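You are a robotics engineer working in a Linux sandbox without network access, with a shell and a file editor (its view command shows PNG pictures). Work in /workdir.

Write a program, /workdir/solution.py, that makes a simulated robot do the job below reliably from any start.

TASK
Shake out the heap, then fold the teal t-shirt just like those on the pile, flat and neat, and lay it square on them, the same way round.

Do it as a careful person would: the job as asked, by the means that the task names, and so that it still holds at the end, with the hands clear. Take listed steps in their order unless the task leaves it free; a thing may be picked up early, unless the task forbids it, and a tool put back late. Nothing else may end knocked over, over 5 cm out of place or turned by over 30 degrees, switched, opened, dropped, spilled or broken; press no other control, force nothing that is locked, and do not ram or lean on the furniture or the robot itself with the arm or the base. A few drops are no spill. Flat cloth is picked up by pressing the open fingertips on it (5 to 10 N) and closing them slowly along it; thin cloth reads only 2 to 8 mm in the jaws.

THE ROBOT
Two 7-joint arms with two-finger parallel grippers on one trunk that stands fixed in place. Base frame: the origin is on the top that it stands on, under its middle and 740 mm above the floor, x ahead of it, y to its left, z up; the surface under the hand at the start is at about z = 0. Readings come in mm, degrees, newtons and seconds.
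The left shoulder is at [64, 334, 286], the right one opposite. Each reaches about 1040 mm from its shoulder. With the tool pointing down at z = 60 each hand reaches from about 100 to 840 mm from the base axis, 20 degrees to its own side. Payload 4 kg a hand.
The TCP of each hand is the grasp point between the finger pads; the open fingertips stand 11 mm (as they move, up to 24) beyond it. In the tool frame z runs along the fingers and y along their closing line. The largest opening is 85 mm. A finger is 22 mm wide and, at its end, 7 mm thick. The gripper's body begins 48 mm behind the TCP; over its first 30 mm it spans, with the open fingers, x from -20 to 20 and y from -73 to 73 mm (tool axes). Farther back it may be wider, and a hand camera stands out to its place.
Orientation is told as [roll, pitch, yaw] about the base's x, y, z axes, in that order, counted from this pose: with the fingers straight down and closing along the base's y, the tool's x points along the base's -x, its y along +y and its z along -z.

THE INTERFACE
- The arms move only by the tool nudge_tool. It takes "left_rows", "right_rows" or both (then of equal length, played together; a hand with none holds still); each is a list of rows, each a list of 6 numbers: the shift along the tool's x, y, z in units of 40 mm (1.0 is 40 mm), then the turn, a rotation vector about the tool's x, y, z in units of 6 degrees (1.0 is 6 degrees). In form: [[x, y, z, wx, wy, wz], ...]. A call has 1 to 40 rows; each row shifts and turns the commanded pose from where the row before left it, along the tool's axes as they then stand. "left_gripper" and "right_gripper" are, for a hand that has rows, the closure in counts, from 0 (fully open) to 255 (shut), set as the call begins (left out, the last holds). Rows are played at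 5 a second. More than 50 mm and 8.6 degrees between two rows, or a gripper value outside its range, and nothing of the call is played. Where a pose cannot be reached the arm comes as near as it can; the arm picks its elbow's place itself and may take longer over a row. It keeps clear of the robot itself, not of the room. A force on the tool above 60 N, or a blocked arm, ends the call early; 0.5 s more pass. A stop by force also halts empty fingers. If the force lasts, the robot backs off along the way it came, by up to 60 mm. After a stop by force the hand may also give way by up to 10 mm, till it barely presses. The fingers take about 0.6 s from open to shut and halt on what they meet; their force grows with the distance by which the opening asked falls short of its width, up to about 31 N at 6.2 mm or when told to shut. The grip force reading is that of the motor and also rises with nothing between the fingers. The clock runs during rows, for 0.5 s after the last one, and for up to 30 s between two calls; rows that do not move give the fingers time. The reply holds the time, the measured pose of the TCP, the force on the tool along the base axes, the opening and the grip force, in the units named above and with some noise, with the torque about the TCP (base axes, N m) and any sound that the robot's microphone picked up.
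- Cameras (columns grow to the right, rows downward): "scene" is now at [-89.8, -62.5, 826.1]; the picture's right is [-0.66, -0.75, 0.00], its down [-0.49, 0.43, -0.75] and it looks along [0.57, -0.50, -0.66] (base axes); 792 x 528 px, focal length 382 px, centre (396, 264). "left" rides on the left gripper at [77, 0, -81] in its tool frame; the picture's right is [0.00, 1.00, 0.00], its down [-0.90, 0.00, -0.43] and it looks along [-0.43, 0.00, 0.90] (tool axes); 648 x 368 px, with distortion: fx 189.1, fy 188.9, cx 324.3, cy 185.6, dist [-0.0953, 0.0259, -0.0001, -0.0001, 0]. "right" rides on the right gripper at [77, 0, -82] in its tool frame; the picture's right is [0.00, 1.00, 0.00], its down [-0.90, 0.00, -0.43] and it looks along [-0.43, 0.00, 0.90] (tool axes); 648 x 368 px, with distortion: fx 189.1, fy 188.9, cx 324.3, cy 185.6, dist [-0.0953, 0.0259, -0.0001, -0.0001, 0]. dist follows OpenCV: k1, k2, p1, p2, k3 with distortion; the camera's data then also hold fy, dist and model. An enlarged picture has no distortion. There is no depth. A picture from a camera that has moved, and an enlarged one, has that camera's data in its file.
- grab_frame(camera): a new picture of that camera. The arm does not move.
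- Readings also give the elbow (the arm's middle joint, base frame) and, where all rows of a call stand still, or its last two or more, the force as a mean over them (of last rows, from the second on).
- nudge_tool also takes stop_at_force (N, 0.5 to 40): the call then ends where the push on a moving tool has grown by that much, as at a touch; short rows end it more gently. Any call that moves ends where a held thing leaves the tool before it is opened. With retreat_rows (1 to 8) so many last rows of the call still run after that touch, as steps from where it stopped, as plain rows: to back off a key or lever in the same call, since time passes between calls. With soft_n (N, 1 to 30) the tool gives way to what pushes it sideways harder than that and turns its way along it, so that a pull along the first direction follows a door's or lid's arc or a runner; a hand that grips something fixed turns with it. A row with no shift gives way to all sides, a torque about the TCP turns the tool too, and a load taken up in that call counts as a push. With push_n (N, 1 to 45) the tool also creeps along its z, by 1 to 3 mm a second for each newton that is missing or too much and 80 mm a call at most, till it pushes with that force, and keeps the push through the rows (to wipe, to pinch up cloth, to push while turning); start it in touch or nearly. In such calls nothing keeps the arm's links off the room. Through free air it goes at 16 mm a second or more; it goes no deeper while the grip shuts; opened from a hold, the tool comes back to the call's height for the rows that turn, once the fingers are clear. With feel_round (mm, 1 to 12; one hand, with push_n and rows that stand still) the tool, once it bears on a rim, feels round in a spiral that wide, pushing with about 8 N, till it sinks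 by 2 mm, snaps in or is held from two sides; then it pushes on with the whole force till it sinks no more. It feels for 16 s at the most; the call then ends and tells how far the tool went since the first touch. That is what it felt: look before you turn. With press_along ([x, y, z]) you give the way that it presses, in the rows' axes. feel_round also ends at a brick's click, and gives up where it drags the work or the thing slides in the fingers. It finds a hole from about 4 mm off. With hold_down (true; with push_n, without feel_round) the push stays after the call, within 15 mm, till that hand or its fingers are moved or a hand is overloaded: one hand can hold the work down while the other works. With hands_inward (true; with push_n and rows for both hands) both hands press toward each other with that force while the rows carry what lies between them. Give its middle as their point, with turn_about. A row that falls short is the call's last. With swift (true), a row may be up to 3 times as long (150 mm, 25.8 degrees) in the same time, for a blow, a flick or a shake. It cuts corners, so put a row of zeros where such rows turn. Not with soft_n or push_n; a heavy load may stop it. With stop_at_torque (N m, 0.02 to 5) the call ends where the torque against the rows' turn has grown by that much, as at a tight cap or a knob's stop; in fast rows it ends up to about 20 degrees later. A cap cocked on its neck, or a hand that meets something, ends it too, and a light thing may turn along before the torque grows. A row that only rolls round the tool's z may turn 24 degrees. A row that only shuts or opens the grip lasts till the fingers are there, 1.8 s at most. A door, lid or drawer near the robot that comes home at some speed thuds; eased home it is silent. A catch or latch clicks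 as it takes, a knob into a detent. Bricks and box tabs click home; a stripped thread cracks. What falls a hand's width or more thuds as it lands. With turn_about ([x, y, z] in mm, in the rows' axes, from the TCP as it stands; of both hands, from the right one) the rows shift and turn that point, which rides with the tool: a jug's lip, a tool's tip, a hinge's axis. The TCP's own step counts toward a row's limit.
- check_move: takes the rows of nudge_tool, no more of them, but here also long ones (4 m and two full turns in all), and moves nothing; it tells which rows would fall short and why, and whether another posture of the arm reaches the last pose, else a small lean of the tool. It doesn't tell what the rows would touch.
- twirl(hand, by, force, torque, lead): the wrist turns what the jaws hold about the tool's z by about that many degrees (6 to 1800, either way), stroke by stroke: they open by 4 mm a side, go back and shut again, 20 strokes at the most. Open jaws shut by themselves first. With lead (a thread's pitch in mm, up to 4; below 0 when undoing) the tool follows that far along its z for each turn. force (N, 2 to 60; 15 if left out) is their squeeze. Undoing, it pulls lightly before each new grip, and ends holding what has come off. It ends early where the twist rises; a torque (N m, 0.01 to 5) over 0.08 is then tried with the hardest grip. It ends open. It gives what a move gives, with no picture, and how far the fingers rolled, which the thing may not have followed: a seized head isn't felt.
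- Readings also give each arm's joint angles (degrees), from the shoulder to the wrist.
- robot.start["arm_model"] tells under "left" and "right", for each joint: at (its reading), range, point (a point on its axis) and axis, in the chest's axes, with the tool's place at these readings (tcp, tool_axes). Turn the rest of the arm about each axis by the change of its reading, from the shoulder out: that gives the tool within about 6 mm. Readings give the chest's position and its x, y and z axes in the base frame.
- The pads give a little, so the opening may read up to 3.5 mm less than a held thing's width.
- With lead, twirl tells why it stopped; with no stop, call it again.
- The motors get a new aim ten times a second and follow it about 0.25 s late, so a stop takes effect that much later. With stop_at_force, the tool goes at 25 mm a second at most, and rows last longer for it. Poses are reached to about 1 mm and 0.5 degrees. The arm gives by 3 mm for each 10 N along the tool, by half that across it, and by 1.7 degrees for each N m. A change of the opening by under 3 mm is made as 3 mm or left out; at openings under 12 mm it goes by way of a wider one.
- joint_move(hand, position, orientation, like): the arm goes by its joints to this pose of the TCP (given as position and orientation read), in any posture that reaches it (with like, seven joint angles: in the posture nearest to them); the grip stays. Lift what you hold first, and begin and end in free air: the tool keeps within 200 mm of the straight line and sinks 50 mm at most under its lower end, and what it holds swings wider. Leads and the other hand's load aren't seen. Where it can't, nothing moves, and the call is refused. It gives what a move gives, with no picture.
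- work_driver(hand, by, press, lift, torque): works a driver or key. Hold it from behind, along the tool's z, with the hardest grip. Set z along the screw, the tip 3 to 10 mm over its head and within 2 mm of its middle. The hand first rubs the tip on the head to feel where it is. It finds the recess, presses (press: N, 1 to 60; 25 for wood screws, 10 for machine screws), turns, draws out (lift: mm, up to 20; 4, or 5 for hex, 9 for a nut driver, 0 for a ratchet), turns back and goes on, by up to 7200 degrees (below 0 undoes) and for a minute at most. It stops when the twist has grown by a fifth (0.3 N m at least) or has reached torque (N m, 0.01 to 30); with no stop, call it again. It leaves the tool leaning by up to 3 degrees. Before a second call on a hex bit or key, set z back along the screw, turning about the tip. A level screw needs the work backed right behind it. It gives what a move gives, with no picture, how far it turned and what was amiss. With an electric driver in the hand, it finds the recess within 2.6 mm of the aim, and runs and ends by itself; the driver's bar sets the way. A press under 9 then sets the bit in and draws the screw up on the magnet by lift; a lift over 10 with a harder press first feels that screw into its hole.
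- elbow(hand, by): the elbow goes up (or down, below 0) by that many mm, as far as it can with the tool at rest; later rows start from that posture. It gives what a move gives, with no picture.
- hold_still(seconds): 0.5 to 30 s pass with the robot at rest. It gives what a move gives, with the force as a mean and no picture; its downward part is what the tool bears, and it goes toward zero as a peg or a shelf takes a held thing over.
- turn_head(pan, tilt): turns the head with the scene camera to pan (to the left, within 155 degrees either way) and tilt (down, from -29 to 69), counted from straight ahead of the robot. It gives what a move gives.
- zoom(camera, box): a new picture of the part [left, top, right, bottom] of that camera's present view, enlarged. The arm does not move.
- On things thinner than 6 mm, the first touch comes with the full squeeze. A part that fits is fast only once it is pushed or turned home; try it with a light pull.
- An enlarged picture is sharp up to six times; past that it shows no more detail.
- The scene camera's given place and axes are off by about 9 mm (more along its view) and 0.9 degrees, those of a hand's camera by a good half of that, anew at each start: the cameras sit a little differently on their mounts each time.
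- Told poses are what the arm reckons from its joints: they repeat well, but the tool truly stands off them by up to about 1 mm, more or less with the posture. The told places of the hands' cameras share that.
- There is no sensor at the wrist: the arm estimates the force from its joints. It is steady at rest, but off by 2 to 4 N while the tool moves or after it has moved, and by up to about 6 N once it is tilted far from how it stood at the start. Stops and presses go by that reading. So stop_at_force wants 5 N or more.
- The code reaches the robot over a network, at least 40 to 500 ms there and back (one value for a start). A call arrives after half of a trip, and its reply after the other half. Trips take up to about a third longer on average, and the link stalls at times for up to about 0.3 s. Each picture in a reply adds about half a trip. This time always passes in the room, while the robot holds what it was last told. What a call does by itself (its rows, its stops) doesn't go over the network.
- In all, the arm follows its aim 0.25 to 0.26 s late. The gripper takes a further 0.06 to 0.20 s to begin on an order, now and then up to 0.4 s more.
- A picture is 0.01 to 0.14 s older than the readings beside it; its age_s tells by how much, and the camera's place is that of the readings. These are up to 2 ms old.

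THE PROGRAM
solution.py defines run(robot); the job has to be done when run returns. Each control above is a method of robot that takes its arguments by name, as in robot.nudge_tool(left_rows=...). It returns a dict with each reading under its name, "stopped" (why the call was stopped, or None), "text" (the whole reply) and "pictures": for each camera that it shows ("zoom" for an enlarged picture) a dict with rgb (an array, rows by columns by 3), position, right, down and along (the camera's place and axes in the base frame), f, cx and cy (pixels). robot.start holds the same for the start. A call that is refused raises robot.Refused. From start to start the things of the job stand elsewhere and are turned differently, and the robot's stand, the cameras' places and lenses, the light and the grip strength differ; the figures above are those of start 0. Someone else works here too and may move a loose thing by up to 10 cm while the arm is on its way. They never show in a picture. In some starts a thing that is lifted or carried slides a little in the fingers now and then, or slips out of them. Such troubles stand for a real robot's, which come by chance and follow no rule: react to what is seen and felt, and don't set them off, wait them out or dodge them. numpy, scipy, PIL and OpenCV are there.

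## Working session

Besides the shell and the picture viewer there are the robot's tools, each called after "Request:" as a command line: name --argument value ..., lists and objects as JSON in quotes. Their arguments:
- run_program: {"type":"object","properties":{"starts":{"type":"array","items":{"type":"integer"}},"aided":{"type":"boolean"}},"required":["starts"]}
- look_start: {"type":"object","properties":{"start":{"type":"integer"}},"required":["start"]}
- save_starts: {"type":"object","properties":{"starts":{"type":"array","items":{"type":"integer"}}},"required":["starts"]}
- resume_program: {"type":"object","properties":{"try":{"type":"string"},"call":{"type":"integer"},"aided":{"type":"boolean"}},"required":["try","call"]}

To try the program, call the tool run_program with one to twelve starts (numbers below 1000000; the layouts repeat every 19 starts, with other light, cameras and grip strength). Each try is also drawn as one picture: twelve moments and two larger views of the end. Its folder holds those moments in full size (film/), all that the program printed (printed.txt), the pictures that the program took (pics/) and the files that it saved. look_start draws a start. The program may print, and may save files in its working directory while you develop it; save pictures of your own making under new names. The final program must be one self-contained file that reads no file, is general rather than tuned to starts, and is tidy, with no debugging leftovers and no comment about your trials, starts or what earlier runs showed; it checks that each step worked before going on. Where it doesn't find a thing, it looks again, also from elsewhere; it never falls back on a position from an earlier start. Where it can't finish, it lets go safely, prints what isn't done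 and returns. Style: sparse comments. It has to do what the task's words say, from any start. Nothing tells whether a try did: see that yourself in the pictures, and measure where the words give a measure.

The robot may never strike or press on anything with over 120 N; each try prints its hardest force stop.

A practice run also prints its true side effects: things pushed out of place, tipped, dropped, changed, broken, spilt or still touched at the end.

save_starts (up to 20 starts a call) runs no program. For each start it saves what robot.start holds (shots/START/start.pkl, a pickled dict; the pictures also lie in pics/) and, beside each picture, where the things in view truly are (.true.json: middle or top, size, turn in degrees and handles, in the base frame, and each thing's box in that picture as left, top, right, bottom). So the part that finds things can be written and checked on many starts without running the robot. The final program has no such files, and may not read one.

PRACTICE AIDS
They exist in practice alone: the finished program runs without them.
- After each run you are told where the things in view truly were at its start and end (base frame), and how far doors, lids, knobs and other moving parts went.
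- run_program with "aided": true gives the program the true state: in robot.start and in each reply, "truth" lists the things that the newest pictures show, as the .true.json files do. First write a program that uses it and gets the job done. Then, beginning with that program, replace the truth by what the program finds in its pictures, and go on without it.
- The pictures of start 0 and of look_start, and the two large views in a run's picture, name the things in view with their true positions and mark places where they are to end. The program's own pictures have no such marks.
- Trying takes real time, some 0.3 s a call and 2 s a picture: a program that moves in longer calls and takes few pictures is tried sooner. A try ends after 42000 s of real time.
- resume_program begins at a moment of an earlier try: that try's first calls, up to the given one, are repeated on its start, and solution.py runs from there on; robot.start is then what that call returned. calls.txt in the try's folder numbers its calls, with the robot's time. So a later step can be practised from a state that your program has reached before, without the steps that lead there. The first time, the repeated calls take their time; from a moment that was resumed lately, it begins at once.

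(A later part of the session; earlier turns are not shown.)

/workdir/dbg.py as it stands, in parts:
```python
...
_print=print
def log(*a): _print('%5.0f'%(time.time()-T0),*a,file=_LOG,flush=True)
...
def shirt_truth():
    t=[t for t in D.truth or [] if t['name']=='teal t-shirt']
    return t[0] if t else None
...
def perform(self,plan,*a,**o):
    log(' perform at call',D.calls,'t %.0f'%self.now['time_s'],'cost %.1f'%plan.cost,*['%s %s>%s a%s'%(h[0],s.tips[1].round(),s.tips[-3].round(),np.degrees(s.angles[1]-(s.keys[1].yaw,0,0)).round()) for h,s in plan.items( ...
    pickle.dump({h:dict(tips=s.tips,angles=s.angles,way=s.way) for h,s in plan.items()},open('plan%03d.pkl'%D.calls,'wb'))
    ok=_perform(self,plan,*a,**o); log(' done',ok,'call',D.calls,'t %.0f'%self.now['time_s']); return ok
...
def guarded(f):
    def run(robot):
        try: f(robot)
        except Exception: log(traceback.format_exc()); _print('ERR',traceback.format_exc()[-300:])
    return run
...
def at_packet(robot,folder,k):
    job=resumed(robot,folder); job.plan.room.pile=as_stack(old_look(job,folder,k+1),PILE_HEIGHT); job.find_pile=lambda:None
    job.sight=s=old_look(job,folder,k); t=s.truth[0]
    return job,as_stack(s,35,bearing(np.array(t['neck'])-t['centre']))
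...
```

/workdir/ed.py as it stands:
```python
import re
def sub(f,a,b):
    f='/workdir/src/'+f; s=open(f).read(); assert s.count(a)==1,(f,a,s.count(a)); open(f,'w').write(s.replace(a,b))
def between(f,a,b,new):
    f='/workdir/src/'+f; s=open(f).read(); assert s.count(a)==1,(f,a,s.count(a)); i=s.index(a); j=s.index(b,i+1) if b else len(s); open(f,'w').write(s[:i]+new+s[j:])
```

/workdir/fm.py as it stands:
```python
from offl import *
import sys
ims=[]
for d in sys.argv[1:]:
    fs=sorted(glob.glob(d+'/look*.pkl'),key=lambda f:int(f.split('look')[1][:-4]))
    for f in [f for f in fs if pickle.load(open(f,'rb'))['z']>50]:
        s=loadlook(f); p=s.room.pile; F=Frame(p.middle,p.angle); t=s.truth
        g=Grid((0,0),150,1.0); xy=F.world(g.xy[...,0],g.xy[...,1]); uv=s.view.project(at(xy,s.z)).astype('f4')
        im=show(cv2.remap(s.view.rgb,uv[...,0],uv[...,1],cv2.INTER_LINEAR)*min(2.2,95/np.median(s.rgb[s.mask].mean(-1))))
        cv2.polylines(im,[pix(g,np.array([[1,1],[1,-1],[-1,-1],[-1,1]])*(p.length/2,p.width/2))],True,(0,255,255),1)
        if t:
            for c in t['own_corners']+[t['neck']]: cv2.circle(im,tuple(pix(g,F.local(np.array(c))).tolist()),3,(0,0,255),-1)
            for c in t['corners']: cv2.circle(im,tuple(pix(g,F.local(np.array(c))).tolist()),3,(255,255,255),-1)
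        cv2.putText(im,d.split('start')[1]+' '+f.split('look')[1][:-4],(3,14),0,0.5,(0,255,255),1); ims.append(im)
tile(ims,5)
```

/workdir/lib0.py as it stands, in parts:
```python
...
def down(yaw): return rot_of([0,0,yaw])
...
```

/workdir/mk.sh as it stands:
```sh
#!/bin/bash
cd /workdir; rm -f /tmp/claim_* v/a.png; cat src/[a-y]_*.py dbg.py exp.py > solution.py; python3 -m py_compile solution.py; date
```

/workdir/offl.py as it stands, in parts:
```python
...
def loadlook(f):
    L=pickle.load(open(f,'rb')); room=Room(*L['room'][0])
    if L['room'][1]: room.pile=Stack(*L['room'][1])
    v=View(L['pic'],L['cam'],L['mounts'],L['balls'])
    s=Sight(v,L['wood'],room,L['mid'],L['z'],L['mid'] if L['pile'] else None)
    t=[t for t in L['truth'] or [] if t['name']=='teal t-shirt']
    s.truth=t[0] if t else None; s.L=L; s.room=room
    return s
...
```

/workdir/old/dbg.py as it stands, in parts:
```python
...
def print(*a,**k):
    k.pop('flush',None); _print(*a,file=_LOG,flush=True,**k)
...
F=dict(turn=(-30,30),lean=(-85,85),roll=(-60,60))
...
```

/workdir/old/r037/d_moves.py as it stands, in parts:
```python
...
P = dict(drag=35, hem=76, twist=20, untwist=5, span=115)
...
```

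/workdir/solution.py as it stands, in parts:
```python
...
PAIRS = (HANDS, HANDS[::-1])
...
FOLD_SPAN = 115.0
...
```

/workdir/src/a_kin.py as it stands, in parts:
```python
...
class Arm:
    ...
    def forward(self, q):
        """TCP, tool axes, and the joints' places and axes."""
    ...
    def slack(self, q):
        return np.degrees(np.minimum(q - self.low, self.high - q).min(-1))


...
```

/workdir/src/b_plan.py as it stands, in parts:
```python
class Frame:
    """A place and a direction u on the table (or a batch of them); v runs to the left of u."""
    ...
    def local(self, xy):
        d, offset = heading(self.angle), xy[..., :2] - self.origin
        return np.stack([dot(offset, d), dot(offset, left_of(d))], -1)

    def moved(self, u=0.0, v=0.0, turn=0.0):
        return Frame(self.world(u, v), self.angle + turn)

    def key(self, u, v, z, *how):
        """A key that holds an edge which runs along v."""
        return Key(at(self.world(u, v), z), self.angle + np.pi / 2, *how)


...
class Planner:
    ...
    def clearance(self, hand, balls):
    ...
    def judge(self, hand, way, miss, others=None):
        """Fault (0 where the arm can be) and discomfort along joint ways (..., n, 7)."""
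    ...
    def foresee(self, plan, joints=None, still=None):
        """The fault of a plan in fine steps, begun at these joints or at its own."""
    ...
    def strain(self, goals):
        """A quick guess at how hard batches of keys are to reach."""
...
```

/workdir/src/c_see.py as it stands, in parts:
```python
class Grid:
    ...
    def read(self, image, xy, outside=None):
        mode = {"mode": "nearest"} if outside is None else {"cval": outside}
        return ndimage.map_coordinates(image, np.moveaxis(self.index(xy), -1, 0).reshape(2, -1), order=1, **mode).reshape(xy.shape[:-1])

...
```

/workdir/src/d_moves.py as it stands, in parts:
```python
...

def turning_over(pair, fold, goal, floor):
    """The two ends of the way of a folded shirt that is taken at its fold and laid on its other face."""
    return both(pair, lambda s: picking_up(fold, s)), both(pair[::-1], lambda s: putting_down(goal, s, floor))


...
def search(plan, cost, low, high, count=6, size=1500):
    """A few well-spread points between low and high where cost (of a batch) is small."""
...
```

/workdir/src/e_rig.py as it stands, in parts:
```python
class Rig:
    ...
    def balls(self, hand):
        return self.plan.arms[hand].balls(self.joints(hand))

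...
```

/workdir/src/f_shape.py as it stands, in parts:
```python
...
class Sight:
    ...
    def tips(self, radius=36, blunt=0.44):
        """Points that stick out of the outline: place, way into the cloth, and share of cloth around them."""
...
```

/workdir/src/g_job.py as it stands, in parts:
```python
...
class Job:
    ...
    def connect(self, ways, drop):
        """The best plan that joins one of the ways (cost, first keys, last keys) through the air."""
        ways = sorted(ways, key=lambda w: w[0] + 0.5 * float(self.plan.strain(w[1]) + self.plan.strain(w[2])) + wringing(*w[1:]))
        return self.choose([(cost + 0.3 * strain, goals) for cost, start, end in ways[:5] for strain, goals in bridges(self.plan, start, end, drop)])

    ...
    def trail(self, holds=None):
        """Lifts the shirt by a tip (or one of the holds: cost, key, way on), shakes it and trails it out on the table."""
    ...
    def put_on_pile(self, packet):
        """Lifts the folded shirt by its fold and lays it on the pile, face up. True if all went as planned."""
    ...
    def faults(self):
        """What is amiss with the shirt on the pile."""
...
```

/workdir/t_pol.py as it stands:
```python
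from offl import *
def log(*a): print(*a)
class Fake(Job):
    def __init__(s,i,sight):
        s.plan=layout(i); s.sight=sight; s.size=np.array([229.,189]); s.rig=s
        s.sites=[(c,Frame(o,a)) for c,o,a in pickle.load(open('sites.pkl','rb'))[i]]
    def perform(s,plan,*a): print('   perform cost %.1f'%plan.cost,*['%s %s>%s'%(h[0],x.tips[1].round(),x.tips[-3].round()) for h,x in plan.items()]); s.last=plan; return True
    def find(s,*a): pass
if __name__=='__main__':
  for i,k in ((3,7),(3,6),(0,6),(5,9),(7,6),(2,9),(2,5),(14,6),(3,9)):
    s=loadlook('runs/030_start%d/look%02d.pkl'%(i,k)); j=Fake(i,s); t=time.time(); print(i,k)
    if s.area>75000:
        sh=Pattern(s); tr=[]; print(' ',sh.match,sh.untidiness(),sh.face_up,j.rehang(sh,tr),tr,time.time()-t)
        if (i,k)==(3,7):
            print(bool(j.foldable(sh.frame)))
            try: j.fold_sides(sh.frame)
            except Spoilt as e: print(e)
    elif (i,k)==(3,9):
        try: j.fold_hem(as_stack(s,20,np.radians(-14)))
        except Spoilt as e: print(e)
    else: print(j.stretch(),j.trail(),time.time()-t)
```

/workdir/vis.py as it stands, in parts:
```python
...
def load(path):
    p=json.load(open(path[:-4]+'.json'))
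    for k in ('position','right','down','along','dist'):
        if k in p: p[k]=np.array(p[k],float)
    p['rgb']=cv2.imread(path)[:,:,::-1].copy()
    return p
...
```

```bash
cd /workdir && diff <(cat old/r041/*.py) <(cat src/*.py) | grep -c '^[<>]'; sed -n '/def first_plan/,/def connect/p;/def foldable/,/def spread/p;/def turn_in/,/def faults/p' src/g_job.py
```

```text
95
    def first_plan(self, choices):
        """The best plan from the first of the choices (each a list of goals) that has one, or None."""
        plans = (self.choose([(0.3 * float(self.plan.strain(goals)), goals) for goals in 2 * choice]) for choice in choices)
        return next(filter(None, plans), None)

    def connect(self, ways, drop):
    def foldable(self, frame):
        """Whether the shirt has room where it lies and the arms can fold and lift it there."""
        pile = self.plan.room.pile
        corners = [(s, *grip * (1, s)) for s in (1, -1) for _, grip in self.sight.corners(frame, s)]
        return (crowding(self.plan, frame, HULL, -5, 10, 0) <= 1
                and all(self.first_plan([[{h: side_folding(frame, s, u, v, 200 - v, 10)} for h in HANDS]]) for s, u, v in corners)
                and self.first_plan([[both(pair, lambda s: hem_folding(frame, s, pinch=(30, 45, 9))) for pair in PAIRS]])
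                and self.connect([(0, *turning_over(pair, frame.moved(200), pile.fold, pile.height)) for pair in PAIRS] * 2, 230))

    def spread(self):
    def turn_in(self, frame, side, corners, height):
        """Folds corners (u, v, where v is to end) over, with both hands if the arms allow it, else only the first."""
        def first(pinch, further):
            return side_folding(frame, side, *np.subtract(corners[0], (0, 0, further)), height, pinch)

        together = [[{a: first(*how), b: side_folding(frame, side, *corner, height)} for a, b in PAIRS] for how in PINCHES.items() for corner in corners[1:]]
        plan = self.first_plan(together + [[{h: first(pinch, 14 + short)} for h in HANDS] for pinch, short in PINCHES.items()])
        if not plan:
            raise Spoilt("a side is out of reach")
        self.rig.perform(plan)

    def fold_sides(self, frame):
        """Folds both sides in, a little further at the hem, which will lie hidden. Gives the shirt's frame."""
        line = half = np.array([HEM_HALF, self.size[1] / 2])
        known = Pattern.EDGE[Pattern.EDGE[:, 1] < 60]
        for side, height in ((1, 10), (-1, 20)):
            for attempt in range(5):
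                corners = []
                for (point, (u, v)), limit, flat, bend in zip(self.sight.corners(frame, side), line, (142, 232), (26, 42)):
                    if side * point[1] > limit + 28:
                        slack = (flat - side * v) / 2 if abs(flat - side * v) < 30 else 0
                        corners.append((u, side * v, 2 * limit + bend - side * v - slack))
                if not corners or attempt == 4:
                    break
                self.turn_in(frame, side, corners, height)
                self.find(frame.world(210, 0))
                frame = self.sight.fit(frame, known)
            got = np.array([self.sight.side(frame, side, *zone) for zone in ((20, 130), (230, 360))])
            log('side', side, 'line', line, 'got', got, 'moves', attempt)
            if corners or (np.abs(got - line - (3, 0)) > (21, 14)).any():
                raise Spoilt("a side did not fold straight")
            line = half - (got - half - (3, 0)) / 2 - (0, 2)
            known = np.vstack([known[known[:, 1] > -60], dense(np.stack([(75, 295), got], -1))])
        return frame

    def fold_hem(self, angle):
        """Folds the hem up toward the collar."""
        for _ in range(4):
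            strip = as_stack(self.sight, 20, angle)
            if strip.length < 0.9 * LENGTH:
                return
            sides = [self.sight.side(strip.fold, s, 10, 70) for s in (1, -1)]
            hem, end = strip.fold.moved(0, (sides[0] - sides[1]) / 2), 2 * (strip.length - self.size[0]) - 56
            log('strip', strip.length, strip.width, strip.misfit, strip.stray, 'sides', sides, 'end', end)
            plan = self.first_plan([both(pair, lambda s: hem_folding(hem, s, max(sum(sides) - 44, 105), end, pinch)) for pair in PAIRS] for pinch in PINCHES)
            if plan:
                done = self.rig.perform(plan)
                self.find(strip.world(-110, 0) if done else strip.middle, 200 if done else 260, 18)
        raise Spoilt("the hem could not be folded up")

    def packet(self, angle):
        """The folded shirt as last seen; it lies face down."""
        packet = as_stack(self.sight, 35, angle)
        log('packet', packet.length, packet.width, packet.misfit, packet.stray)
        if (np.abs((packet.length - 2, packet.width + 6) - self.size) > np.add((10, 15), self.grace)).any() or packet.stray > 11 + self.grace:
            raise Spoilt("the shirt did not fold up neatly")
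        return packet

    def put_on_pile(self, packet):
        """Lifts the folded shirt by its fold and lays it on the pile, face up. True if all went as planned."""
        self.find_pile()
        pile = self.plan.room.pile
        goal = pile.fold.moved((pile.length - packet.length) / 2 + 10)
        for attempt in range(3):
            plan = self.connect([(0, *turning_over(pair, packet.fold, goal, pile.height)) for pair in PAIRS] * 2, 230)
            if plan:
                return self.rig.perform(plan, 44, -6, or_back=True)
        raise Spoilt("the pile is out of reach")

    def fold_and_lay(self):
        angle = self.fold_sides(self.spread().frame).angle
        self.fold_hem(angle)
        for _ in range(3):
            if self.put_on_pile(self.packet(angle)):
                return
            self.find(self.sight.middle, 200, 18)
        raise Spoilt("the folded shirt could not be lifted")

    def faults(self):
```

```bash
cd /workdir && cp exp.py exp_full.py && for n in 228 234 241 236 239 230; do echo $n $(grep -m1 -B2 -A3 "> put_on_pile" runs/041_start$n/log.txt | grep -oE "look [0-9]+ call [0-9]+|perform at call [0-9]+ t [0-9]+"); done; cat > exp.py <<'E'
TRIES={'228':12,'234':12,'241':13,'236':12,'239':14,'230':12}
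def which(robot):
    import re
    def t(n): return float(re.search(r'> put_on_pile.*?perform at call \d+ t (\d+)',open('/workdir/runs/041_start%s/log.txt'%n).read(),re.S)[1])
    return min(TRIES,key=lambda n:abs(t(n)-robot.start['time_s']))
def claim(n):
    for i in range(100):
        try: os.close(os.open('/tmp/claim_%s_%d'%(n,i),os.O_CREAT|os.O_EXCL)); return i
        except FileExistsError: pass
V=[dict(mid=(250,205),low=132,shift=14)]
def putting_down(fold, side, floor):
    v = side * FOLD_SPAN / 2
    return [fold.key(260, v, floor + 250, (25, 8, 50), 230.0, 20 * side), fold.key(Q['mid'][0], v, floor + Q['mid'][1], None, 150.0), fold.key(135, v, floor + Q['low'], (20, 5, 35), 150.0, 20 * side),
            fold.key(45, v, floor + 45, None, 130.0), fold.key(6, v, floor + 16, (15, 10, 25), 100.0, 5 * side),
            fold.key(-6, v, floor + 45, None, 80.0), fold.key(-10, v, floor + 115)]
def run(robot):
    global Q
    n=which(robot); Q=V[claim(n)%len(V)]; _print(n,Q); log(n,Q)
    job,packet=at_packet(robot,'041_start'+n,TRIES[n]); pile=job.plan.room.pile
    goal=pile.fold.moved((pile.length-packet.length)/2+Q['shift'])
    for _ in range(4):
        plan=job.connect([(0,*turning_over(pair,packet.fold,goal,pile.height)) for pair in PAIRS]*2,230)
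        if plan: break
    ok=job.rig.perform(plan,44,-7,or_back=True); r=job.faults(); t=shirt_truth(); F=Frame(pile.middle,pile.angle)
    _print('LAID',ok,'pk %.0f'%packet.length,F.local(np.array(t['corners'])).round().astype(int).tolist(),'neck',F.local(np.array(t['neck'])).round(),'top',t['top_z'],r)
    _print([l for l in open('log.txt') if ' final ' in l][-1].strip())
run=guarded(run)
E
./mk.sh
```

```text
228 look 12 call 148 look 13 call 151 perform at call 151 t 360
234 look 12 call 149 look 13 call 152 perform at call 152 t 406
241 look 13 call 161 look 14 call 164 perform at call 164 t 445
236 look 12 call 181 look 13 call 184 perform at call 184 t 471
239 look 14 call 191 look 15 call 194 perform at call 194 t 471
230 look 12 call 155 look 13 call 158 perform at call 158 t 403
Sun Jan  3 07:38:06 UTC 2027
```

Request:
resume_program --try "041_start228" --call 151 --aided true

```text
start 228: the program ran to its end; ended at 391 s after 14 calls; force stops 0; side effects: none; picture: runs/042_start228/film.png
truly, at the start (base frame, mm): teal t-shirt middle [621.0, -432.0, 32.0], its own corners (two of the hem, then the upper outer ends) [[693.0, -397.0, 1.0], [628.0, -431.0, 1.0], [540.0, -357.0, 1.0], [700.0, -482.0, 1.0]], the middle of its top edge [535.0, -440.0, 5.0], 20% lying open; folded teal t-shirt middle [420.0, 11.0, 31.0], turned 159.0 degrees; folded teal t-shirt middle [419.0, 2.0, 10.0], turned 157.0 degrees
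truly, at the end (base frame, mm): teal t-shirt middle [431.0, 27.0, 60.0], its own corners (two of the hem, then the upper outer ends) [[453.0, -95.0, 43.0], [386.0, -27.0, 61.0], [438.0, -1.0, 73.0], [446.0, -12.0, 59.0]], the middle of its top edge [407.0, -69.0, 43.0], 25% lying open; folded teal t-shirt middle [420.0, 11.0, 31.0], turned 159.0 degrees; folded teal t-shirt middle [419.0, 2.0, 10.0], turned 157.0 degrees
228 {'mid': (250, 205), 'low': 132, 'shift': 14}
LAID True pk 214 [[-99, 84], [-109, -82], [97, -74], [86, 81]] neck [84. 18.] top 92.0 []
1691 final L 229 W 175 u -123 105 v -83 92 bulges [3.1 3.6 6.7] ink 0.88 [-29.7   7.8] pile [-47.8   0.6]
```

Request:
resume_program --try "041_start234" --call 152 --aided true

```text
start 234: the program ran to its end; ended at 447 s after 14 calls; force stops 0; side effects: none; picture: runs/043_start234/film.png
truly, at the start (base frame, mm): teal t-shirt middle [523.0, -577.0, 32.0], its own corners (two of the hem, then the upper outer ends) [[561.0, -508.0, 1.0], [529.0, -573.0, 1.0], [413.0, -563.0, 1.0], [616.0, -573.0, 1.0]], the middle of its top edge [457.0, -634.0, 5.0], 20% lying open; folded teal t-shirt middle [246.0, 3.0, 31.0], turned 124.0 degrees; folded teal t-shirt middle [238.0, -2.0, 10.0], turned 122.0 degrees
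truly, at the end (base frame, mm): teal t-shirt middle [262.0, 4.0, 57.0], its own corners (two of the hem, then the upper outer ends) [[210.0, -105.0, 47.0], [186.0, -34.0, 52.0], [253.0, -42.0, 72.0], [204.0, -1.0, 61.0]], the middle of its top edge [166.0, -51.0, 43.0], 26% lying open; folded teal t-shirt middle [246.0, 3.0, 31.0], turned 124.0 degrees; folded teal t-shirt middle [238.0, -2.0, 10.0], turned 122.0 degrees
234 {'mid': (250, 205), 'low': 132, 'shift': 14}
LAID True pk 210 [[-95, -84], [112, -73], [92, 91], [-99, 74]] neck [104.  -5.] top 83.0 []
1766 final L 223 W 185 u -105 118 v -87 97 bulges [4.8 1.5 3. ] ink 0.88 [-27.4  -2.5] pile [-46.   -0.2]
```

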